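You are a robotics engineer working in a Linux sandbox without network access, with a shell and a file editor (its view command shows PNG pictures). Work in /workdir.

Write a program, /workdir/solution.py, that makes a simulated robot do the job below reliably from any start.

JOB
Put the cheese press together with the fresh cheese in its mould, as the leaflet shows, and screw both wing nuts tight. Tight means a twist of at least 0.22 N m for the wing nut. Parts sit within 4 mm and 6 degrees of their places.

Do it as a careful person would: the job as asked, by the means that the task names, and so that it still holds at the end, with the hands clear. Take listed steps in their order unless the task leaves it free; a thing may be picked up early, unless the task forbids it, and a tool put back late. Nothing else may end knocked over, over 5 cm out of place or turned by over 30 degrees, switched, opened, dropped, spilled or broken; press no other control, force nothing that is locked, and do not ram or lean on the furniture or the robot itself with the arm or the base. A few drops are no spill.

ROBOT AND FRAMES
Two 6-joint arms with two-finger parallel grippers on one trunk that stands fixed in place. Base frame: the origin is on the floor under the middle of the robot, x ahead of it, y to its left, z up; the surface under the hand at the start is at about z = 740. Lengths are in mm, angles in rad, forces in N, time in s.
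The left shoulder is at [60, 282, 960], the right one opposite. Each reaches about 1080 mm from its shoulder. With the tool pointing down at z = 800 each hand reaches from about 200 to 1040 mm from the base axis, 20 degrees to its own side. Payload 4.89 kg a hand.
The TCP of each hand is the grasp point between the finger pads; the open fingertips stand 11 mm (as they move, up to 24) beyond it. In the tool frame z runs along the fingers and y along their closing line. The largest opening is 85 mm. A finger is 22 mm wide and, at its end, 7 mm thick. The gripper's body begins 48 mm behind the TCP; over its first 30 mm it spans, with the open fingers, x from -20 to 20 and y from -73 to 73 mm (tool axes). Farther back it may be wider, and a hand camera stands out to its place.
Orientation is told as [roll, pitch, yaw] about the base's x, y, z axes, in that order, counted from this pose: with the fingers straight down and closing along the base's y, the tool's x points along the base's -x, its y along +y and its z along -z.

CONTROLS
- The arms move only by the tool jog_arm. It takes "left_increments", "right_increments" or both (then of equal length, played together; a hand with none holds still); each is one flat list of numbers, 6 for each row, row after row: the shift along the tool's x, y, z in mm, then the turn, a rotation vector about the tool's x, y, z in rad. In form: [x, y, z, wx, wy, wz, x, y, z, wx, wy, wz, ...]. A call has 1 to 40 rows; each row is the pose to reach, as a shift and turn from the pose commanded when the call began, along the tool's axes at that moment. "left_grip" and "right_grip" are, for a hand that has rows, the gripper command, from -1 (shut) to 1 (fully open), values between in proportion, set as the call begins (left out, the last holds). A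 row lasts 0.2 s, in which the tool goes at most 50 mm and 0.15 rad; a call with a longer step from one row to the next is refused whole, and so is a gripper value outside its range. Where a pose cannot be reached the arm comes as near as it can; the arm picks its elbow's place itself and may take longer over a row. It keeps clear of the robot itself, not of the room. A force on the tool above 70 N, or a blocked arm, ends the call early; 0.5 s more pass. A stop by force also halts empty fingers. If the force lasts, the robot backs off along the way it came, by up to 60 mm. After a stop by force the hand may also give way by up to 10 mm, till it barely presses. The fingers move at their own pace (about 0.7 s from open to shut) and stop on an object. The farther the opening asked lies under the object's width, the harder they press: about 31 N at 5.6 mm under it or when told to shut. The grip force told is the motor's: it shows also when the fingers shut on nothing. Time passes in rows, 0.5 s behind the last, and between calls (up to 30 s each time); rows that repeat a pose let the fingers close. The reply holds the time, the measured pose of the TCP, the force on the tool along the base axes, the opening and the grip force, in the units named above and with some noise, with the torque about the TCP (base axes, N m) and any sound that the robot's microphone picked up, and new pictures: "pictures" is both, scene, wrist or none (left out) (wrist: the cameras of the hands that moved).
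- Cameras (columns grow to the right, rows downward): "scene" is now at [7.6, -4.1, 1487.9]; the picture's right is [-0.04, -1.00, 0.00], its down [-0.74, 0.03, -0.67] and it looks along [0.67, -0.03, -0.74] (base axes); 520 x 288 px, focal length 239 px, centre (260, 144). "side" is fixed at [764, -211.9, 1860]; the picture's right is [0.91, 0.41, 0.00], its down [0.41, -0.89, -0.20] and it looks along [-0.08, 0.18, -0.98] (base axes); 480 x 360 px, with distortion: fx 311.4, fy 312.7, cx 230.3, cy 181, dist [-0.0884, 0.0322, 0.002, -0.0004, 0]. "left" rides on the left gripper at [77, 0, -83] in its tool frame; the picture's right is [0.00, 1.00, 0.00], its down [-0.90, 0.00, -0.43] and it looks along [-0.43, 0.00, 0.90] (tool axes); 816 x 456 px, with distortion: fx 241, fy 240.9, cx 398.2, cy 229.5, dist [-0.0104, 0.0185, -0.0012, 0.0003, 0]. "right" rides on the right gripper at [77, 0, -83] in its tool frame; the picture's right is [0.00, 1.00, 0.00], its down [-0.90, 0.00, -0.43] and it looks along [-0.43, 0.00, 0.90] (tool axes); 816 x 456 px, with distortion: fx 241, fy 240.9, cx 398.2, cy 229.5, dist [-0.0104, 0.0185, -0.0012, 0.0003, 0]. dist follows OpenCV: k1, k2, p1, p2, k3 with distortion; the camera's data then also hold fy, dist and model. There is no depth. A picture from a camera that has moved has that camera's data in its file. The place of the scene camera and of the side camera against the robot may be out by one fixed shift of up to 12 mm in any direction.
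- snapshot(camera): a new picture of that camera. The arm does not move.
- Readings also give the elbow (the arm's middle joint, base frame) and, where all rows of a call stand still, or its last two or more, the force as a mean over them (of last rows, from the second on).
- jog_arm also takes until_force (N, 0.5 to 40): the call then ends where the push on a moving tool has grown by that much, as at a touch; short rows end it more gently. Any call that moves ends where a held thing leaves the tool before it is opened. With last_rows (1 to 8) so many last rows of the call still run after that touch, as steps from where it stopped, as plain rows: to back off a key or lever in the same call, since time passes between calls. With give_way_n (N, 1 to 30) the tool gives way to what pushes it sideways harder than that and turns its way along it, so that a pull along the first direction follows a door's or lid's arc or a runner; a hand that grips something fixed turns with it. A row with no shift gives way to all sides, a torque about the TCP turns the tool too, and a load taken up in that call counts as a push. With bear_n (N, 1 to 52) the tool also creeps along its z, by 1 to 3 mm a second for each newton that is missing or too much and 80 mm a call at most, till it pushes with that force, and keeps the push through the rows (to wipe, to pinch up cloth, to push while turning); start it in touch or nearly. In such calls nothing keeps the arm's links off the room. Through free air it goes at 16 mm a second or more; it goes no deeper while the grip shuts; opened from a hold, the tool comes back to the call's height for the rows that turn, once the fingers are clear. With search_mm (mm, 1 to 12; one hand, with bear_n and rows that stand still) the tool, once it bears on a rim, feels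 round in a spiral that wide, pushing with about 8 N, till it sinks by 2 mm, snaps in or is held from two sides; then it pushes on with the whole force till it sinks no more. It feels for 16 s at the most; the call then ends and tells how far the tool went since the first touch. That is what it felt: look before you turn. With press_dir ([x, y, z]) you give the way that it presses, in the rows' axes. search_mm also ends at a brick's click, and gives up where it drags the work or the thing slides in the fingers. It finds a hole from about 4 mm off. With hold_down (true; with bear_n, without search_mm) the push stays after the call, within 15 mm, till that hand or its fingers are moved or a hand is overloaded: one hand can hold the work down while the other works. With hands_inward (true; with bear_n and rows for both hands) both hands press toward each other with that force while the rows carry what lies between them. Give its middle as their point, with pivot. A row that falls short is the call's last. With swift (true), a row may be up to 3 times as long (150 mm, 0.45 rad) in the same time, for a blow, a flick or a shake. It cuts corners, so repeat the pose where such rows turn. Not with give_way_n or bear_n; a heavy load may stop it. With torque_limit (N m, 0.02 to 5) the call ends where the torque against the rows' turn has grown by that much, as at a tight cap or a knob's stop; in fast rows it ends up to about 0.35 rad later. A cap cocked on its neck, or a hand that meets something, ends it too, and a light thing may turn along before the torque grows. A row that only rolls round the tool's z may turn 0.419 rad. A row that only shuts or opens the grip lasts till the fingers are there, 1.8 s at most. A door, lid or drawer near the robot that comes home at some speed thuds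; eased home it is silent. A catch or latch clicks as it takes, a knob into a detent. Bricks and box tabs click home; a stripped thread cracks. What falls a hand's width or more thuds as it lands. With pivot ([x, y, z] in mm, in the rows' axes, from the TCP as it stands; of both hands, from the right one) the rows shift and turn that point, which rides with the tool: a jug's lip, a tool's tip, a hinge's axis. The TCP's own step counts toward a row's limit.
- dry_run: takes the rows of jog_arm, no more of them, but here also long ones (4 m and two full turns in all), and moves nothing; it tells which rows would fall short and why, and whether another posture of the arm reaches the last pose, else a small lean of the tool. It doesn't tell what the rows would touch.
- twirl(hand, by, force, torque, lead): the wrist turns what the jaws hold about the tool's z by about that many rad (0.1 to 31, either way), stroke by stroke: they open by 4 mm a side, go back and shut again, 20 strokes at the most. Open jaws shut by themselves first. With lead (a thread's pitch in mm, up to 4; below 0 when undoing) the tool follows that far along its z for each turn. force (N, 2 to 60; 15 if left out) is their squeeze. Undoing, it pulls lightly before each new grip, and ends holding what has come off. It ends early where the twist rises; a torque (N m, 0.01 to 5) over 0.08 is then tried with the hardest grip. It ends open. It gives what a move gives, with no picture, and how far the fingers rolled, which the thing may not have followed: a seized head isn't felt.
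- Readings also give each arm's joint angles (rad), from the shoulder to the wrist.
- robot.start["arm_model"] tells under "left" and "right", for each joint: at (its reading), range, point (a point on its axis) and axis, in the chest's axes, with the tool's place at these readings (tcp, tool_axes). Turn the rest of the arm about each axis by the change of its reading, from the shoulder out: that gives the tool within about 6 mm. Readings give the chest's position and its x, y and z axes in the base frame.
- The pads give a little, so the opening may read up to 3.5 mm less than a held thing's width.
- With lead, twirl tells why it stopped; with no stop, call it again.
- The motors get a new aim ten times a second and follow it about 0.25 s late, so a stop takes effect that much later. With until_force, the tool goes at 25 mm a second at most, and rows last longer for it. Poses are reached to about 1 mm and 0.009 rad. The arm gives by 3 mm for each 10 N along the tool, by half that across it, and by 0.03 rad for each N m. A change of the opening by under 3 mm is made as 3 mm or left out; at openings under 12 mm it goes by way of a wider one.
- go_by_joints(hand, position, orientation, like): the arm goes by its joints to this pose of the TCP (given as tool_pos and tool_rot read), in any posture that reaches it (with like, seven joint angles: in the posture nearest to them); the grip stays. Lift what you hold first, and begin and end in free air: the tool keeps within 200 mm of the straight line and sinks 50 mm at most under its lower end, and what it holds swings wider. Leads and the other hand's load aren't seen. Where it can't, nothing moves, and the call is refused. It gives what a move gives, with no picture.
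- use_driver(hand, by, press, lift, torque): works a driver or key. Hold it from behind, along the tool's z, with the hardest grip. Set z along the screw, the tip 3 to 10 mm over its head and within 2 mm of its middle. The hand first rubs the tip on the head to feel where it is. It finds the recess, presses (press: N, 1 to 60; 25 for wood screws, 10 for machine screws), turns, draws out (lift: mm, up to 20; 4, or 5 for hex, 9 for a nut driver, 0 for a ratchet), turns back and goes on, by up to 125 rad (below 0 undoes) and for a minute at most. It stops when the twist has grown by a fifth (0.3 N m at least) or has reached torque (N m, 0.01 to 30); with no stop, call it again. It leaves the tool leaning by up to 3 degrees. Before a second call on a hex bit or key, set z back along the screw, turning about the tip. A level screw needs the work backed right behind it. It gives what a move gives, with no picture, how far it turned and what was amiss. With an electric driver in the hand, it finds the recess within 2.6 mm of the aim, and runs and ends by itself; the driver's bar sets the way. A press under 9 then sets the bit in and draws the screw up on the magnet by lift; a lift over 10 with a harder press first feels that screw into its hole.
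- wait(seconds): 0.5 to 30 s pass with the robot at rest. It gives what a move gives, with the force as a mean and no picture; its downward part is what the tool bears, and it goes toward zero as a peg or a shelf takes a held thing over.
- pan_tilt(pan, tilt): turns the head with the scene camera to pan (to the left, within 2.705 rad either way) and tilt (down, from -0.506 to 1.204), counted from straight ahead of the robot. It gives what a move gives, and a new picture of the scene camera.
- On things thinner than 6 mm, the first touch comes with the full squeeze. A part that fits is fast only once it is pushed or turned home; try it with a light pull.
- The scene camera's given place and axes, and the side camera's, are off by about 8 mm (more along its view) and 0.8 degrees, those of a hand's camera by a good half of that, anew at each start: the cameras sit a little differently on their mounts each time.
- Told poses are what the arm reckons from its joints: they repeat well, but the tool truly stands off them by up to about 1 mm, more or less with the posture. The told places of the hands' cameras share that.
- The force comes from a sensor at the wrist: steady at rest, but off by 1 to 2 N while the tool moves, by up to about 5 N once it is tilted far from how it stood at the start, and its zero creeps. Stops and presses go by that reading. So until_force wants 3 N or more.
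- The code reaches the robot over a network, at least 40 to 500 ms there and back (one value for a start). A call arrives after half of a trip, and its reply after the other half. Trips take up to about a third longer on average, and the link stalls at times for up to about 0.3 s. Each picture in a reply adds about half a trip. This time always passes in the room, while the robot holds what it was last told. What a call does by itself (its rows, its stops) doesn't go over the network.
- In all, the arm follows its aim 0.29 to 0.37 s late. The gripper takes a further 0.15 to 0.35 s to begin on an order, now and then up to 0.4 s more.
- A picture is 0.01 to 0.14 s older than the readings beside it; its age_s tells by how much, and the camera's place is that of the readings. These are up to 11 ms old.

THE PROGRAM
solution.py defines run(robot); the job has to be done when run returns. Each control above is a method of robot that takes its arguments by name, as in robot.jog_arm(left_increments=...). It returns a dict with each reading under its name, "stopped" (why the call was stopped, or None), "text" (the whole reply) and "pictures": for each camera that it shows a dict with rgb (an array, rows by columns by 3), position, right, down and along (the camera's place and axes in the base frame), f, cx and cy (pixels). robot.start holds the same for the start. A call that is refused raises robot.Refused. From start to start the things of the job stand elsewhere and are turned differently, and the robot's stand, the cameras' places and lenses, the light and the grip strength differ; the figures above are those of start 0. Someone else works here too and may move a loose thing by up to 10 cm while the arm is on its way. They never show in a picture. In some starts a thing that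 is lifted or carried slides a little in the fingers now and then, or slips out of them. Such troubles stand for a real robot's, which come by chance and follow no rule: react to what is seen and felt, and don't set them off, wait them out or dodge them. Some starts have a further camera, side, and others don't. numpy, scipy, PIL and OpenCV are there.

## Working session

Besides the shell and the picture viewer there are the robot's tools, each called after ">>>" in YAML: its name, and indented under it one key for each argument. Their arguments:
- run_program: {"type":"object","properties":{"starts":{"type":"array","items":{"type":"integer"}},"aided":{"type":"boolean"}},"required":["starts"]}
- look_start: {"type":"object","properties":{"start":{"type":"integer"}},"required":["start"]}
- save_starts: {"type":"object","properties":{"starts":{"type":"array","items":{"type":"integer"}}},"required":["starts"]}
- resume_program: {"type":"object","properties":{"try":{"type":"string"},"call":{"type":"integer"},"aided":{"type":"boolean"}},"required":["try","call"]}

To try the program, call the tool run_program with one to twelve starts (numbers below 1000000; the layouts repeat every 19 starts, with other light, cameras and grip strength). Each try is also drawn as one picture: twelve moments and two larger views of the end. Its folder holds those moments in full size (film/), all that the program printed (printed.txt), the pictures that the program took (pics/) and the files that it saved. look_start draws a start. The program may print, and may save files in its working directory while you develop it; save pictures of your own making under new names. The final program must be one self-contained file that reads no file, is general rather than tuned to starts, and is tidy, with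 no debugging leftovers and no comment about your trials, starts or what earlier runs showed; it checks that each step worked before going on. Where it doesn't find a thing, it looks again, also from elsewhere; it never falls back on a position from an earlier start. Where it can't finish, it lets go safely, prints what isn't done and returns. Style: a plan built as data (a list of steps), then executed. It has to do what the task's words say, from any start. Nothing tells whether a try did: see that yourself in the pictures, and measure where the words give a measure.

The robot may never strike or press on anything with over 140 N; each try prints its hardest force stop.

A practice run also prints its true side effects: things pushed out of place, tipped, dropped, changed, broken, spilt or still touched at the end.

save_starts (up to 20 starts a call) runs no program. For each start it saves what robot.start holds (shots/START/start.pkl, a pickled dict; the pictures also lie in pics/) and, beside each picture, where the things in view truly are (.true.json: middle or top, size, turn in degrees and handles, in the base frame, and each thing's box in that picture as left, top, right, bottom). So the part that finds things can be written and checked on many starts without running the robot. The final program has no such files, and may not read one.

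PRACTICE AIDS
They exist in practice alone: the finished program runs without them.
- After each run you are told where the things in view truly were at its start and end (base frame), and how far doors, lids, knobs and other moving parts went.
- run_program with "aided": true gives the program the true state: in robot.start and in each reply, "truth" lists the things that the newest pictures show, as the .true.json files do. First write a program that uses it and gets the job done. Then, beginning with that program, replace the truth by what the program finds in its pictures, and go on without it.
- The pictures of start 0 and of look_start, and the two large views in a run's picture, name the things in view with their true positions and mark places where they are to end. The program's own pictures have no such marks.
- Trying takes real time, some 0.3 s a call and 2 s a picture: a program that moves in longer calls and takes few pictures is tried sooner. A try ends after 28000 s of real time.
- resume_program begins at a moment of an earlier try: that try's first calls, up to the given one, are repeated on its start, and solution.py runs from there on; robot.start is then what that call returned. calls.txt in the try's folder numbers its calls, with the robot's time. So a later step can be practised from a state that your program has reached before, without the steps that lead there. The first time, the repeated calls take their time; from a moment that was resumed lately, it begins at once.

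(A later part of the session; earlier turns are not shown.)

>>> run_program:
  starts: [339,340,341,342,343,344,345,346,347,348,349,350]

```text
start 339: the program ran to its end; ended at 1537 s after 687 calls; force stops 0; side effects: none; picture: runs/046_start339/film.png
truly, at the start (base frame, mm): cheese press base middle [770.0, 6.0, 858.0], turned -88.0 degrees; whey tray middle [595.0, 199.0, 750.0], turned 23.0 degrees; mould strainer middle [528.0, 375.0, 749.0], turned -92.0 degrees; cheese mould middle [631.0, 345.0, 772.0], turned 67.0 degrees; fresh cheese middle [815.0, 239.0, 771.0], turned 157.0 degrees; press follower middle [753.0, 375.0, 757.0], turned -24.0 degrees; pusher block middle [517.0, -48.0, 763.0], turned 34.0 degrees; press bar middle [552.0, 52.0, 749.0], turned 20.0 degrees; spring spacer middle [490.0, -197.0, 747.0], turned -144.0 degrees; press spring middle [494.0, -332.0, 759.0], turned -67.0 degrees; brass collar middle [619.0, -304.0, 744.0], turned 10.0 degrees; spring spacer middle [552.0, -310.0, 747.0], turned -90.0 degrees; press spring middle [521.0, -497.0, 759.0], turned -114.0 degrees; brass collar middle [494.0, -376.0, 744.0], turned -169.0 degrees; wing nut middle [623.0, -430.0, 749.0], turned -145.0 degrees; wing nut middle [557.0, -231.0, 749.0], turned -14.0 degrees
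truly, at the end (base frame, mm): cheese press base middle [769.0, 7.0, 858.0], turned -89.0 degrees; whey tray middle [769.0, 8.0, 781.0], turned 2.0 degrees; mould strainer middle [768.0, 8.0, 783.0], turned -94.0 degrees; cheese mould middle [769.0, 8.0, 811.0], turned 50.0 degrees; fresh cheese middle [769.0, 9.0, 800.0], turned 154.0 degrees; press follower middle [768.0, 9.0, 838.0], turned -27.0 degrees; pusher block middle [769.0, 8.0, 854.0], turned 32.0 degrees; press bar middle [769.0, 7.0, 885.0], turned 91.0 degrees; spring spacer middle [770.0, -78.0, 902.0], turned -147.0 degrees; press spring middle [769.0, -78.0, 928.0], turned -86.0 degrees; brass collar middle [770.0, -78.0, 950.0], turned -11.0 degrees; spring spacer middle [767.0, 92.0, 901.0], turned -28.0 degrees; press spring middle [766.0, 90.0, 927.0], turned -60.0 degrees; brass collar middle [767.0, 92.0, 950.0], turned 144.0 degrees; wing nut middle [767.0, 92.0, 966.0], turned -109.0 degrees; wing nut middle [771.0, -78.0, 966.0], turned 0.0 degrees
- look the table over
- see that the base stands within reach
- set the whey tray between the pins of the base
- set the strainer into the tray
- stand the mould in the strainer
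- put the cheese into the mould
- lay the follower on the cheese
- set the pusher block over the follower's knob
- slide the bar down both rods
- slide a spacer onto a rod
- slide a spacer onto a rod
  trouble: the spacer is no longer where it was seen
- slide a spring onto a rod
- slide a spring onto a rod
- slide a collar onto a rod
- slide a collar onto a rod
- screw a wing nut down a rod
- screw a wing nut down a rod
- tighten both wing nuts
- take the hands clear
The press is put together and both wing nuts are tight.

start 340: the program ran to its end; ended at 1563 s after 757 calls; force stops 0; side effects: none; picture: runs/046_start340/film.png
truly, at the start (base frame, mm): cheese press base middle [650.0, 35.0, 858.0], turned -90.0 degrees; whey tray middle [495.0, 112.0, 750.0], turned 97.0 degrees; mould strainer middle [534.0, 431.0, 749.0], turned -26.0 degrees; cheese mould middle [656.0, 427.0, 772.0], turned 121.0 degrees; fresh cheese middle [564.0, 272.0, 761.0], turned 146.0 degrees; press follower middle [869.0, 345.0, 757.0], turned 26.0 degrees; pusher block middle [605.0, 190.0, 763.0], turned -176.0 degrees; press bar middle [481.0, -205.0, 749.0], turned 93.0 degrees; spring spacer middle [832.0, -53.0, 747.0], turned 171.0 degrees; press spring middle [806.0, 24.0, 759.0], turned 51.0 degrees; brass collar middle [558.0, -217.0, 744.0], turned -67.0 degrees; spring spacer middle [547.0, -110.0, 747.0], turned -93.0 degrees; press spring middle [479.0, -12.0, 759.0], turned 57.0 degrees; brass collar middle [499.0, -429.0, 744.0], turned -34.0 degrees; wing nut middle [552.0, -479.0, 749.0], turned 168.0 degrees; wing nut middle [586.0, -395.0, 749.0], turned -116.0 degrees
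truly, at the end (base frame, mm): cheese press base middle [652.0, 38.0, 858.0], turned -92.0 degrees; whey tray middle [652.0, 39.0, 781.0], turned 88.0 degrees; mould strainer middle [651.0, 39.0, 783.0], turned -33.0 degrees; cheese mould middle [651.0, 38.0, 811.0], turned 119.0 degrees; fresh cheese middle [651.0, 40.0, 800.0], turned 139.0 degrees; press follower middle [652.0, 39.0, 838.0], turned 22.0 degrees; pusher block middle [652.0, 38.0, 854.0], turned 147.0 degrees; press bar middle [652.0, 39.0, 885.0], turned 88.0 degrees; spring spacer middle [655.0, 123.0, 901.0], turned 161.0 degrees; press spring middle [649.0, -44.0, 928.0], turned 66.0 degrees; brass collar middle [649.0, -46.0, 950.0], turned -81.0 degrees; spring spacer middle [649.0, -46.0, 902.0], turned -103.0 degrees; press spring middle [655.0, 122.0, 927.0], turned 19.0 degrees; brass collar middle [654.0, 124.0, 950.0], turned -34.0 degrees; wing nut middle [655.0, 123.0, 966.0], turned -109.0 degrees; wing nut middle [649.0, -47.0, 966.0], turned -17.0 degrees
- look the table over
- see that the base stands within reach
- set the whey tray between the pins of the base
- set the strainer into the tray
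- stand the mould in the strainer
- put the cheese into the mould
- lay the follower on the cheese
- set the pusher block over the follower's knob
- slide the bar down both rods
- slide a spacer onto a rod
- slide a spacer onto a rod
- slide a spring onto a rod
- slide a spring onto a rod
- slide a collar onto a rod
- slide a collar onto a rod
- screw a wing nut down a rod
- screw a wing nut down a rod
- tighten both wing nuts
- take the hands clear
The press is put together and both wing nuts are tight.

start 341: the program ran to its end; ended at 1718 s after 715 calls; force stops 0; side effects: none; picture: runs/046_start341/film.png
truly, at the start (base frame, mm): cheese press base middle [597.0, 25.0, 858.0], turned -1.0 degrees; whey tray middle [498.0, 182.0, 750.0], turned 94.0 degrees; mould strainer middle [528.0, 345.0, 749.0], turned -150.0 degrees; cheese mould middle [715.0, 417.0, 772.0], turned 128.0 degrees; fresh cheese middle [818.0, 160.0, 761.0], turned -139.0 degrees; press follower middle [828.0, 258.0, 757.0], turned -66.0 degrees; pusher block middle [836.0, 54.0, 763.0], turned -140.0 degrees; press bar middle [481.0, -189.0, 749.0], turned 79.0 degrees; spring spacer middle [450.0, 25.0, 747.0], turned -108.0 degrees; press spring middle [577.0, -245.0, 759.0], turned 66.0 degrees; brass collar middle [623.0, -348.0, 744.0], turned -152.0 degrees; spring spacer middle [836.0, -45.0, 747.0], turned 150.0 degrees; press spring middle [597.0, -88.0, 759.0], turned 7.0 degrees; brass collar middle [561.0, -333.0, 744.0], turned 125.0 degrees; wing nut middle [589.0, -469.0, 749.0], turned -17.0 degrees; wing nut middle [495.0, -338.0, 749.0], turned 1.0 degrees
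truly, at the end (base frame, mm): cheese press base middle [596.0, 26.0, 858.0], turned -2.0 degrees; whey tray middle [596.0, 27.0, 781.0], turned 89.0 degrees; mould strainer middle [595.0, 28.0, 783.0], turned -150.0 degrees; cheese mould middle [595.0, 29.0, 811.0], turned 126.0 degrees; fresh cheese middle [596.0, 29.0, 800.0], turned -139.0 degrees; press follower middle [595.0, 28.0, 838.0], turned -71.0 degrees; pusher block middle [595.0, 28.0, 854.0], turned 175.0 degrees; press bar middle [596.0, 26.0, 885.0], turned -2.0 degrees; spring spacer middle [511.0, 29.0, 901.0], turned -109.0 degrees; press spring middle [681.0, 25.0, 927.0], turned 50.0 degrees; brass collar middle [681.0, 24.0, 950.0], turned -165.0 degrees; spring spacer middle [681.0, 24.0, 901.0], turned 125.0 degrees; press spring middle [510.0, 28.0, 927.0], turned -12.0 degrees; brass collar middle [511.0, 28.0, 950.0], turned 102.0 degrees; wing nut middle [681.0, 24.0, 966.0], turned -112.0 degrees; wing nut middle [511.0, 29.0, 966.0], turned -70.0 degrees
truly, parts that move: pantry door turns from 0 (shut) to 100 (open) degrees: 0 at the start, 0 to 0 on the way, 0 at the end
- look the table over
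- see that the base stands within reach
- set the whey tray between the pins of the base
- set the strainer into the tray
- stand the mould in the strainer
- put the cheese into the mould
  trouble: the cheese is no longer where it was seen
- lay the follower on the cheese
- set the pusher block over the follower's knob
- slide the bar down both rods
- slide a spacer onto a rod
- slide a spacer onto a rod
- slide a spring onto a rod
- slide a spring onto a rod
- slide a collar onto a rod
- slide a collar onto a rod
- screw a wing nut down a rod
- screw a wing nut down a rod
- tighten both wing nuts
- take the hands clear
The press is put together and both wing nuts are tight.

start 342: the program ran to its end; ended at 1629 s after 734 calls; force stops 0; side effects: none; picture: runs/046_start342/film.png
truly, at the start (base frame, mm): cheese press base middle [656.0, 26.0, 858.0], turned -92.0 degrees; whey tray middle [510.0, 240.0, 750.0], turned 108.0 degrees; mould strainer middle [557.0, 424.0, 749.0], turned 1.0 degrees; cheese mould middle [779.0, 424.0, 772.0], turned -50.0 degrees; fresh cheese middle [634.0, 234.0, 768.0], turned 109.0 degrees; press follower middle [821.0, 142.0, 757.0], turned -160.0 degrees; pusher block middle [526.0, -291.0, 763.0], turned -12.0 degrees; press bar middle [506.0, -84.0, 749.0], turned 83.0 degrees; spring spacer middle [649.0, -256.0, 747.0], turned -176.0 degrees; press spring middle [602.0, -129.0, 759.0], turned -169.0 degrees; brass collar middle [518.0, -394.0, 744.0], turned -38.0 degrees; spring spacer middle [605.0, -449.0, 747.0], turned 38.0 degrees; press spring middle [787.0, -9.0, 759.0], turned 156.0 degrees; brass collar middle [522.0, -466.0, 744.0], turned -50.0 degrees; wing nut middle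 [586.0, -186.0, 749.0], turned 87.0 degrees; wing nut middle [636.0, -323.0, 749.0], turned -37.0 degrees
truly, at the end (base frame, mm): cheese press base middle [656.0, 25.0, 858.0], turned -92.0 degrees; whey tray middle [657.0, 26.0, 781.0], turned 89.0 degrees; mould strainer middle [657.0, 26.0, 783.0], turned 2.0 degrees; cheese mould middle [657.0, 25.0, 811.0], turned -50.0 degrees; fresh cheese middle [655.0, 26.0, 800.0], turned 69.0 degrees; press follower middle [656.0, 26.0, 838.0], turned -161.0 degrees; pusher block middle [656.0, 25.0, 854.0], turned -8.0 degrees; press bar middle [656.0, 26.0, 886.0], turned 88.0 degrees; spring spacer middle [654.0, -59.0, 902.0], turned 173.0 degrees; press spring middle [654.0, -57.0, 928.0], turned 170.0 degrees; brass collar middle [654.0, -59.0, 950.0], turned -54.0 degrees; spring spacer middle [659.0, 111.0, 901.0], turned 93.0 degrees; press spring middle [661.0, 111.0, 927.0], turned 150.0 degrees; brass collar middle [659.0, 111.0, 950.0], turned 24.0 degrees; wing nut middle [654.0, -60.0, 966.0], turned 76.0 degrees; wing nut middle [659.0, 110.0, 966.0], turned -43.0 degrees
- look the table over
- see that the base stands within reach
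- set the whey tray between the pins of the base
  trouble: the whey tray is no longer where it was seen
- set the strainer into the tray
- stand the mould in the strainer
- put the cheese into the mould
- lay the follower on the cheese
- set the pusher block over the follower's knob
- slide the bar down both rods
- slide a spacer onto a rod
- slide a spacer onto a rod
- slide a spring onto a rod
- slide a spring onto a rod
- slide a collar onto a rod
- slide a collar onto a rod
- screw a wing nut down a rod
- screw a wing nut down a rod
- tighten both wing nuts
- take the hands clear
The press is put together and both wing nuts are tight.

start 343: the program ran to its end; ended at 1769 s after 728 calls; force stops 0; side effects: none; picture: runs/046_start343/film.png
truly, at the start (base frame, mm): cheese press base middle [565.0, -25.0, 858.0], turned 93.0 degrees; whey tray middle [762.0, -98.0, 750.0], turned -121.0 degrees; mould strainer middle [566.0, 162.0, 749.0], turned -2.0 degrees; cheese mould middle [684.0, 314.0, 772.0], turned -100.0 degrees; fresh cheese middle [694.0, 38.0, 761.0], turned -96.0 degrees; press follower middle [812.0, 224.0, 757.0], turned -131.0 degrees; pusher block middle [644.0, -234.0, 763.0], turned -79.0 degrees; press bar middle [499.0, -308.0, 749.0], turned -89.0 degrees; spring spacer middle [568.0, -294.0, 747.0], turned 85.0 degrees; press spring middle [654.0, -516.0, 759.0], turned -128.0 degrees; brass collar middle [638.0, -376.0, 744.0], turned 143.0 degrees; spring spacer middle [644.0, -173.0, 747.0], turned 168.0 degrees; press spring middle [658.0, -577.0, 759.0], turned -30.0 degrees; brass collar middle [617.0, -462.0, 744.0], turned 101.0 degrees; wing nut middle [554.0, -486.0, 749.0], turned -46.0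 degrees; wing nut middle [510.0, -566.0, 749.0], turned -165.0 degrees
truly, at the end (base frame, mm): cheese press base middle [563.0, -25.0, 858.0], turned 92.0 degrees; whey tray middle [563.0, -24.0, 781.0], turned -87.0 degrees; mould strainer middle [563.0, -23.0, 783.0], turned -11.0 degrees; cheese mould middle [563.0, -24.0, 811.0], turned -101.0 degrees; fresh cheese middle [563.0, -24.0, 800.0], turned -66.0 degrees; press follower middle [563.0, -24.0, 838.0], turned -134.0 degrees; pusher block middle [563.0, -24.0, 854.0], turned -86.0 degrees; press bar middle [563.0, -25.0, 886.0], turned -88.0 degrees; spring spacer middle [560.0, 60.0, 901.0], turned 89.0 degrees; press spring middle [564.0, -110.0, 927.0], turned -154.0 degrees; brass collar middle [566.0, -110.0, 950.0], turned 120.0 degrees; spring spacer middle [566.0, -110.0, 901.0], turned 152.0 degrees; press spring middle [559.0, 59.0, 927.0], turned -35.0 degrees; brass collar middle [560.0, 61.0, 950.0], turned 95.0 degrees; wing nut middle [566.0, -109.0, 966.0], turned -60.0 degrees; wing nut middle [560.0, 60.0, 966.0], turned -89.0 degrees
truly, parts that move: pantry door turns from 0 (shut) to 100 (open) degrees: 0 at the start, 0 to 0 on the way, 0 at the end
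- look the table over
- see that the base stands within reach
- set the whey tray between the pins of the base
- set the strainer into the tray
- stand the mould in the strainer
- put the cheese into the mould
- lay the follower on the cheese
- set the pusher block over the follower's knob
- slide the bar down both rods
- slide a spacer onto a rod
- slide a spacer onto a rod
- slide a spring onto a rod
- slide a spring onto a rod
- slide a collar onto a rod
- slide a collar onto a rod
- screw a wing nut down a rod
- screw a wing nut down a rod
  trouble: it has slipped out of the fingers
- tighten both wing nuts
- take the hands clear
The press is put together and both wing nuts are tight.

start 344: the program ran to its end; ended at 1465 s after 723 calls; force stops 0; side effects: none; picture: runs/046_start344/film.png
truly, at the start (base frame, mm): cheese press base middle [739.0, -9.0, 858.0], turned 1.0 degrees; whey tray middle [589.0, 250.0, 750.0], turned -80.0 degrees; mould strainer middle [560.0, 378.0, 749.0], turned -107.0 degrees; cheese mould middle [773.0, 358.0, 772.0], turned -37.0 degrees; fresh cheese middle [771.0, 131.0, 768.0], turned 119.0 degrees; press follower middle [888.0, 326.0, 757.0], turned 34.0 degrees; pusher block middle [682.0, -265.0, 763.0], turned -62.0 degrees; press bar middle [527.0, -243.0, 749.0], turned 83.0 degrees; spring spacer middle [663.0, -133.0, 747.0], turned 140.0 degrees; press spring middle [560.0, -107.0, 759.0], turned -163.0 degrees; brass collar middle [620.0, -405.0, 744.0], turned -85.0 degrees; spring spacer middle [549.0, 11.0, 747.0], turned -145.0 degrees; press spring middle [569.0, -404.0, 759.0], turned 114.0 degrees; brass collar middle [684.0, -408.0, 744.0], turned -148.0 degrees;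 wing nut middle [696.0, -454.0, 749.0], turned -178.0 degrees; wing nut middle [591.0, -511.0, 749.0], turned -41.0 degrees
truly, at the end (base frame, mm): cheese press base middle [716.0, -13.0, 858.0], turned 8.0 degrees; whey tray middle [715.0, -12.0, 781.0], turned -82.0 degrees; mould strainer middle [716.0, -11.0, 783.0], turned -100.0 degrees; cheese mould middle [716.0, -12.0, 811.0], turned -32.0 degrees; fresh cheese middle [715.0, -12.0, 800.0], turned 97.0 degrees; press follower middle [717.0, -12.0, 838.0], turned 84.0 degrees; pusher block middle [716.0, -13.0, 854.0], turned -56.0 degrees; press bar middle [717.0, -13.0, 886.0], turned 8.0 degrees; spring spacer middle [800.0, -2.0, 902.0], turned 141.0 degrees; press spring middle [801.0, -3.0, 928.0], turned -166.0 degrees; brass collar middle [632.0, -24.0, 950.0], turned -87.0 degrees; spring spacer middle [632.0, -24.0, 901.0], turned -141.0 degrees; press spring middle [634.0, -23.0, 927.0], turned 119.0 degrees; brass collar middle [800.0, -1.0, 950.0], turned -81.0 degrees; wing nut middle [800.0, -2.0, 966.0], turned 126.0 degrees; wing nut middle [632.0, -24.0, 966.0], turned -26.0 degrees
- look the table over
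- see that the base stands within reach
- set the whey tray between the pins of the base
- set the strainer into the tray
- stand the mould in the strainer
- put the cheese into the mould
- lay the follower on the cheese
- set the pusher block over the follower's knob
- slide the bar down both rods
- slide a spacer onto a rod
- slide a spacer onto a rod
- slide a spring onto a rod
- slide a spring onto a rod
- slide a collar onto a rod
- slide a collar onto a rod
  trouble: it has slipped out of the fingers
- screw a wing nut down a rod
- screw a wing nut down a rod
- tighten both wing nuts
- take the hands clear
The press is put together and both wing nuts are tight.

start 345: the program ran to its end; ended at 1542 s after 752 calls; force stops 0; side effects: none; picture: runs/046_start345/film.png
truly, at the start (base frame, mm): cheese press base middle [651.0, 32.0, 858.0], turned -84.0 degrees; whey tray middle [556.0, 285.0, 750.0], turned 67.0 degrees; mould strainer middle [534.0, 438.0, 749.0], turned -177.0 degrees; cheese mould middle [835.0, 292.0, 772.0], turned -24.0 degrees; fresh cheese middle [804.0, -34.0, 761.0], turned -129.0 degrees; press follower middle [720.0, 388.0, 757.0], turned -16.0 degrees; pusher block middle [590.0, -242.0, 763.0], turned 70.0 degrees; press bar middle [496.0, -245.0, 749.0], turned -91.0 degrees; spring spacer middle [494.0, -428.0, 747.0], turned 19.0 degrees; press spring middle [567.0, -385.0, 759.0], turned 10.0 degrees; brass collar middle [489.0, -37.0, 744.0], turned -152.0 degrees; spring spacer middle [642.0, -312.0, 747.0], turned 152.0 degrees; press spring middle [568.0, -440.0, 759.0], turned 41.0 degrees; brass collar middle [571.0, -338.0, 744.0], turned 78.0 degrees; wing nut middle [578.0,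 -169.0, 749.0], turned 173.0 degrees; wing nut middle [647.0, -168.0, 749.0], turned -134.0 degrees
truly, at the end (base frame, mm): cheese press base middle [653.0, 28.0, 858.0], turned -85.0 degrees; whey tray middle [652.0, 28.0, 781.0], turned 5.0 degrees; mould strainer middle [651.0, 27.0, 783.0], turned -179.0 degrees; cheese mould middle [651.0, 28.0, 811.0], turned -69.0 degrees; fresh cheese middle [651.0, 29.0, 800.0], turned -117.0 degrees; press follower middle [650.0, 28.0, 838.0], turned -17.0 degrees; pusher block middle [650.0, 29.0, 854.0], turned 66.0 degrees; press bar middle [653.0, 28.0, 885.0], turned -85.0 degrees; spring spacer middle [645.0, 112.0, 901.0], turned 72.0 degrees; press spring middle [662.0, -59.0, 928.0], turned 0.0 degrees; brass collar middle [661.0, -58.0, 950.0], turned -164.0 degrees; spring spacer middle [661.0, -58.0, 902.0], turned 159.0 degrees; press spring middle [646.0, 110.0, 927.0], turned 65.0 degrees; brass collar middle [645.0, 112.0, 950.0], turned 61.0 degrees; wing nut middle [661.0, -57.0, 966.0], turned 29.0 degrees; wing nut middle [646.0, 112.0, 966.0], turned -122.0 degrees
- look the table over
- see that the base stands within reach
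- set the whey tray between the pins of the base
- set the strainer into the tray
- stand the mould in the strainer
- put the cheese into the mould
- lay the follower on the cheese
- set the pusher block over the follower's knob
- slide the bar down both rods
- slide a spacer onto a rod
  trouble: it has slipped out of the fingers
- slide a spacer onto a rod
- slide a spring onto a rod
- slide a spring onto a rod
- slide a collar onto a rod
- slide a collar onto a rod
- screw a wing nut down a rod
- screw a wing nut down a rod
  trouble: it has slipped out of the fingers
- tighten both wing nuts
- take the hands clear
The press is put together and both wing nuts are tight.

start 346: the program ran to its end; ended at 1700 s after 793 calls; force stops 0; side effects: none; picture: runs/046_start346/film.png
truly, at the start (base frame, mm): cheese press base middle [732.0, 44.0, 858.0], turned -44.0 degrees; whey tray middle [542.0, 277.0, 750.0], turned -90.0 degrees; mould strainer middle [637.0, 418.0, 749.0], turned 175.0 degrees; cheese mould middle [824.0, 244.0, 772.0], turned 39.0 degrees; fresh cheese middle [513.0, 141.0, 761.0], turned 9.0 degrees; press follower middle [824.0, 386.0, 757.0], turned -7.0 degrees; pusher block middle [525.0, 31.0, 763.0], turned 51.0 degrees; press bar middle [523.0, -230.0, 749.0], turned -82.0 degrees; spring spacer middle [636.0, -167.0, 747.0], turned 166.0 degrees; press spring middle [461.0, -227.0, 759.0], turned -120.0 degrees; brass collar middle [462.0, 60.0, 744.0], turned -173.0 degrees; spring spacer middle [616.0, -118.0, 747.0], turned -1.0 degrees; press spring middle [530.0, -79.0, 759.0], turned -31.0 degrees; brass collar middle [621.0, -323.0, 744.0], turned -85.0 degrees; wing nut middle [562.0,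 -492.0, 749.0], turned -6.0 degrees; wing nut middle [625.0, -269.0, 749.0], turned -14.0 degrees
truly, at the end (base frame, mm): cheese press base middle [731.0, 43.0, 858.0], turned -45.0 degrees; whey tray middle [731.0, 43.0, 781.0], turned -44.0 degrees; mould strainer middle [729.0, 43.0, 783.0], turned 171.0 degrees; cheese mould middle [730.0, 42.0, 811.0], turned -10.0 degrees; fresh cheese middle [729.0, 42.0, 800.0], turned 6.0 degrees; press follower middle [731.0, 42.0, 838.0], turned -38.0 degrees; pusher block middle [730.0, 42.0, 854.0], turned 50.0 degrees; press bar middle [730.0, 43.0, 886.0], turned -44.0 degrees; spring spacer middle [670.0, 103.0, 901.0], turned 162.0 degrees; press spring middle [671.0, 100.0, 927.0], turned -124.0 degrees; brass collar middle [790.0, -17.0, 950.0], turned 162.0 degrees; spring spacer middle [791.0, -17.0, 902.0], turned -17.0 degrees; press spring middle [789.0, -17.0, 928.0], turned -55.0 degrees; brass collar middle [671.0, 103.0, 950.0], turned -80.0 degrees; wing nut middle [670.0, 103.0, 966.0], turned 135.0 degrees; wing nut middle [791.0, -17.0, 966.0], turned -44.0 degrees
- look the table over
- see that the base stands within reach
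- set the whey tray between the pins of the base
- set the strainer into the tray
- stand the mould in the strainer
- put the cheese into the mould
- lay the follower on the cheese
  trouble: it has slipped out of the fingers
- set the pusher block over the follower's knob
- slide the bar down both rods
- slide a spacer onto a rod
- slide a spacer onto a rod
- slide a spring onto a rod
- slide a spring onto a rod
- slide a collar onto a rod
- slide a collar onto a rod
- screw a wing nut down a rod
- screw a wing nut down a rod
  trouble: the wing nut is no longer where it was seen
  trouble: it has slipped out of the fingers
- tighten both wing nuts
- take the hands clear
The press is put together and both wing nuts are tight.

start 347: the program ran to its end; ended at 1510 s after 726 calls; force stops 0; side effects: none; picture: runs/046_start347/film.png
truly, at the start (base frame, mm): cheese press base middle [755.0, -35.0, 858.0], turned 91.0 degrees; whey tray middle [548.0, 94.0, 750.0], turned -115.0 degrees; mould strainer middle [528.0, 339.0, 749.0], turned -105.0 degrees; cheese mould middle [677.0, 280.0, 772.0], turned 122.0 degrees; fresh cheese middle [695.0, 165.0, 771.0], turned -92.0 degrees; press follower middle [794.0, 286.0, 757.0], turned -141.0 degrees; pusher block middle [482.0, -497.0, 763.0], turned 68.0 degrees; press bar middle [506.0, -115.0, 749.0], turned 86.0 degrees; spring spacer middle [616.0, -487.0, 747.0], turned 135.0 degrees; press spring middle [551.0, -587.0, 759.0], turned -111.0 degrees; brass collar middle [523.0, -368.0, 744.0], turned 116.0 degrees; spring spacer middle [599.0, -41.0, 747.0], turned -175.0 degrees; press spring middle [489.0, -287.0, 759.0], turned -166.0 degrees; brass collar middle [656.0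, -199.0, 744.0], turned 90.0 degrees; wing nut middle [604.0, -395.0, 749.0], turned 72.0 degrees; wing nut middle [609.0, -195.0, 749.0], turned -95.0 degrees
truly, at the end (base frame, mm): cheese press base middle [753.0, -35.0, 858.0], turned 91.0 degrees; whey tray middle [754.0, -35.0, 781.0], turned -88.0 degrees; mould strainer middle [755.0, -33.0, 783.0], turned -103.0 degrees; cheese mould middle [754.0, -34.0, 811.0], turned 121.0 degrees; fresh cheese middle [753.0, -34.0, 800.0], turned -92.0 degrees; press follower middle [753.0, -33.0, 838.0], turned -143.0 degrees; pusher block middle [753.0, -33.0, 854.0], turned -160.0 degrees; press bar middle [753.0, -34.0, 886.0], turned 91.0 degrees; spring spacer middle [752.0, 51.0, 902.0], turned 127.0 degrees; press spring middle [750.0, 50.0, 928.0], turned -68.0 degrees; brass collar middle [752.0, 51.0, 950.0], turned 84.0 degrees; spring spacer middle [755.0, -119.0, 901.0], turned 174.0 degrees; press spring middle [753.0, -118.0, 927.0], turned 175.0 degrees; brass collar middle [755.0, -119.0, 950.0], turned 70.0 degrees; wing nut middle [752.0, 50.0, 966.0], turned -42.0 degrees; wing nut middle [755.0, -120.0, 966.0], turned -149.0 degrees
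- look the table over
- see that the base stands within reach
- set the whey tray between the pins of the base
- set the strainer into the tray
- stand the mould in the strainer
  trouble: the mould is no longer where it was seen
- put the cheese into the mould
- lay the follower on the cheese
- set the pusher block over the follower's knob
- slide the bar down both rods
- slide a spacer onto a rod
- slide a spacer onto a rod
- slide a spring onto a rod
- slide a spring onto a rod
- slide a collar onto a rod
- slide a collar onto a rod
- screw a wing nut down a rod
- screw a wing nut down a rod
- tighten both wing nuts
- take the hands clear
The press is put together and both wing nuts are tight.

start 348: the program ran to its end; ended at 1775 s after 747 calls; force stops 0; side effects: none; picture: runs/046_start348/film.png
truly, at the start (base frame, mm): cheese press base middle [700.0, -15.0, 858.0], turned -90.0 degrees; whey tray middle [589.0, 231.0, 750.0], turned -105.0 degrees; mould strainer middle [658.0, 384.0, 749.0], turned 166.0 degrees; cheese mould middle [892.0, 383.0, 772.0], turned 148.0 degrees; fresh cheese middle [778.0, 337.0, 761.0], turned 136.0 degrees; press follower middle [864.0, 154.0, 757.0], turned -45.0 degrees; pusher block middle [844.0, -10.0, 763.0], turned -176.0 degrees; press bar middle [513.0, -421.0, 749.0], turned 90.0 degrees; spring spacer middle [584.0, 36.0, 747.0], turned -129.0 degrees; press spring middle [503.0, -180.0, 759.0], turned 151.0 degrees; brass collar middle [636.0, -167.0, 744.0], turned -87.0 degrees; spring spacer middle [536.0, -266.0, 747.0], turned -13.0 degrees; press spring middle [578.0, -334.0, 759.0], turned -146.0 degrees; brass collar middle [587.0, -147.0, 744.0], turned -170.0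 degrees; wing nut middle [652.0, -489.0, 749.0], turned 85.0 degrees; wing nut middle [591.0, -265.0, 749.0], turned 10.0 degrees
truly, at the end (base frame, mm): cheese press base middle [700.0, -14.0, 858.0], turned -91.0 degrees; whey tray middle [699.0, -14.0, 781.0], turned -91.0 degrees; mould strainer middle [700.0, -15.0, 783.0], turned 168.0 degrees; cheese mould middle [699.0, -14.0, 811.0], turned 100.0 degrees; fresh cheese middle [700.0, -14.0, 800.0], turned 137.0 degrees; press follower middle [699.0, -13.0, 838.0], turned -49.0 degrees; pusher block middle [698.0, -12.0, 854.0], turned 178.0 degrees; press bar middle [700.0, -14.0, 885.0], turned 89.0 degrees; spring spacer middle [699.0, -99.0, 902.0], turned -140.0 degrees; press spring middle [700.0, -98.0, 928.0], turned 136.0 degrees; brass collar middle [699.0, -99.0, 950.0], turned -107.0 degrees; spring spacer middle [702.0, 71.0, 901.0], turned -30.0 degrees; press spring middle [702.0, 73.0, 927.0], turned -169.0 degrees; brass collar middle [701.0, 71.0, 950.0], turned 169.0 degrees; wing nut middle [701.0, 71.0, 966.0], turned -46.0 degrees; wing nut middle [699.0, -99.0, 966.0], turned 120.0 degrees
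- look the table over
- see that the base stands within reach
- set the whey tray between the pins of the base
- set the strainer into the tray
- stand the mould in the strainer
- put the cheese into the mould
- lay the follower on the cheese
- set the pusher block over the follower's knob
- slide the bar down both rods
- slide a spacer onto a rod
- slide a spacer onto a rod
- slide a spring onto a rod
- slide a spring onto a rod
- slide a collar onto a rod
- slide a collar onto a rod
- screw a wing nut down a rod
- screw a wing nut down a rod
  trouble: no clear way there
  trouble: the wing nut lies otherwise than it seemed
- tighten both wing nuts
- take the hands clear
The press is put together and both wing nuts are tight.

start 349: the program ran to its end; ended at 1589 s after 771 calls; force stops 0; side effects: none; picture: runs/046_start349/film.png
truly, at the start (base frame, mm): cheese press base middle [715.0, -174.0, 858.0], turned 164.0 degrees; whey tray middle [535.0, 36.0, 750.0], turned -127.0 degrees; mould strainer middle [577.0, 214.0, 749.0], turned 129.0 degrees; cheese mould middle [707.0, 169.0, 772.0], turned -114.0 degrees; fresh cheese middle [783.0, 71.0, 761.0], turned 17.0 degrees; press follower middle [768.0, 274.0, 757.0], turned 141.0 degrees; pusher block middle [493.0, -139.0, 763.0], turned 162.0 degrees; press bar middle [480.0, -443.0, 749.0], turned -89.0 degrees; spring spacer middle [543.0, -396.0, 747.0], turned -46.0 degrees; press spring middle [506.0, -706.0, 759.0], turned 85.0 degrees; brass collar middle [535.0, -584.0, 744.0], turned -120.0 degrees; spring spacer middle [485.0, -624.0, 747.0], turned 163.0 degrees; press spring middle [568.0, -308.0, 759.0], turned 35.0 degrees; brass collar middle [623.0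, -557.0, 744.0], turned 64.0 degrees; wing nut middle [508.0, -223.0, 749.0], turned 118.0 degrees; wing nut middle [628.0, -641.0, 749.0], turned 99.0 degrees
truly, at the end (base frame, mm): cheese press base middle [715.0, -176.0, 858.0], turned 161.0 degrees; whey tray middle [715.0, -176.0, 781.0], turned -109.0 degrees; mould strainer middle [716.0, -175.0, 783.0], turned 130.0 degrees; cheese mould middle [715.0, -175.0, 811.0], turned -117.0 degrees; fresh cheese middle [715.0, -174.0, 800.0], turned 31.0 degrees; press follower middle [715.0, -174.0, 838.0], turned 1.0 degrees; pusher block middle [715.0, -175.0, 854.0], turned -130.0 degrees; press bar middle [715.0, -176.0, 886.0], turned -19.0 degrees; spring spacer middle [795.0, -203.0, 901.0], turned -52.0 degrees; press spring middle [634.0, -148.0, 928.0], turned 67.0 degrees; brass collar middle [634.0, -148.0, 950.0], turned -140.0 degrees; spring spacer middle [634.0, -148.0, 902.0], turned 152.0 degrees; press spring middle [793.0, -202.0, 927.0], turned 27.0 degrees; brass collar middle [794.0, -204.0, 950.0], turned 53.0 degrees; wing nut middle [795.0, -204.0, 966.0], turned -2.0 degrees; wing nut middle [634.0, -148.0, 966.0], turned 118.0 degrees
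- look the table over
- see that the base stands within reach
- set the whey tray between the pins of the base
  trouble: the whey tray has not gone home
- set the strainer into the tray
- stand the mould in the strainer
- put the cheese into the mould
- lay the follower on the cheese
- set the pusher block over the follower's knob
  trouble: it has slipped out of the fingers
- slide the bar down both rods
- slide a spacer onto a rod
- slide a spacer onto a rod
- slide a spring onto a rod
- slide a spring onto a rod
- slide a collar onto a rod
- slide a collar onto a rod
  trouble: it has slipped out of the fingers
- screw a wing nut down a rod
- screw a wing nut down a rod
- tighten both wing nuts
- take the hands clear
The press is put together and both wing nuts are tight.

start 350: the program ran to its end; ended at 1602 s after 707 calls; force stops 0; side effects: none; picture: runs/046_start350/film.png
truly, at the start (base frame, mm): cheese press base middle [738.0, -36.0, 858.0], turned 94.0 degrees; whey tray middle [530.0, -38.0, 750.0], turned -77.0 degrees; mould strainer middle [586.0, 315.0, 749.0], turned -76.0 degrees; cheese mould middle [736.0, 350.0, 772.0], turned -170.0 degrees; fresh cheese middle [589.0, 82.0, 761.0], turned 158.0 degrees; press follower middle [524.0, 195.0, 757.0], turned -26.0 degrees; pusher block middle [553.0, -513.0, 763.0], turned -141.0 degrees; press bar middle [490.0, -330.0, 749.0], turned 95.0 degrees; spring spacer middle [656.0, -316.0, 747.0], turned -59.0 degrees; press spring middle [567.0, -153.0, 759.0], turned -74.0 degrees; brass collar middle [487.0, -522.0, 744.0], turned -46.0 degrees; spring spacer middle [598.0, -263.0, 747.0], turned -174.0 degrees; press spring middle [645.0, -368.0, 759.0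], turned -86.0 degrees; brass collar middle [590.0, -321.0, 744.0], turned -69.0 degrees; wing nut middle [627.0, -570.0, 749.0], turned -2.0 degrees; wing nut middle [570.0, -206.0, 749.0], turned -108.0 degrees
truly, at the end (base frame, mm): cheese press base middle [740.0, -36.0, 858.0], turned 95.0 degrees; whey tray middle [740.0, -35.0, 781.0], turned -85.0 degrees; mould strainer middle [740.0, -35.0, 783.0], turned -80.0 degrees; cheese mould middle [739.0, -35.0, 811.0], turned -171.0 degrees; fresh cheese middle [740.0, -37.0, 800.0], turned 153.0 degrees; press follower middle [740.0, -36.0, 838.0], turned -30.0 degrees; pusher block middle [740.0, -35.0, 854.0], turned -84.0 degrees; press bar middle [740.0, -37.0, 886.0], turned 95.0 degrees; spring spacer middle [733.0, 48.0, 901.0], turned -70.0 degrees; press spring middle [749.0, -121.0, 927.0], turned -86.0 degrees; brass collar middle [732.0, 48.0, 950.0], turned 19.0 degrees; spring spacer middle [747.0, -121.0, 901.0], turned 172.0 degrees; press spring middle [733.0, 48.0, 927.0], turned -109.0 degrees; brass collar middle [748.0, -121.0, 950.0], turned -86.0 degrees; wing nut middle [732.0, 49.0, 966.0], turned -103.0 degrees; wing nut middle [747.0, -121.0, 966.0], turned -134.0 degrees
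- look the table over
- see that the base stands within reach
- set the whey tray between the pins of the base
- set the strainer into the tray
- stand the mould in the strainer
- put the cheese into the mould
- lay the follower on the cheese
- set the pusher block over the follower's knob
- slide the bar down both rods
- slide a spacer onto a rod
- slide a spacer onto a rod
- slide a spring onto a rod
- slide a spring onto a rod
- slide a collar onto a rod
- slide a collar onto a rod
  trouble: the collar is no longer where it was seen
- screw a wing nut down a rod
- screw a wing nut down a rod
- tighten both wing nuts
- take the hands clear
The press is put together and both wing nuts are tight.
```

```bash
cd /workdir && md5sum solution.py v/final_candidate_5.py && grep -n -i -o "\w*\(truth\|pickle\|development\|TEST\)\w*" solution.py
```

```text
7dd57f1715c81d9c9896e620619bba44  solution.py
7dd57f1715c81d9c9896e620619bba44  v/final_candidate_5.py
648:brightest
649:brightest
```

```bash
cd /workdir; md5sum solution.py v/final_candidate_5.py; wc -l solution.py; ls; ls -t tries 2>/dev/null | head
```

```text
7dd57f1715c81d9c9896e620619bba44  solution.py
7dd57f1715c81d9c9896e620619bba44  v/final_candidate_5.py
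2029 solution.py
__pycache__
dev
pics
runs
shots
show.py
solution.py
src
start0
v
```

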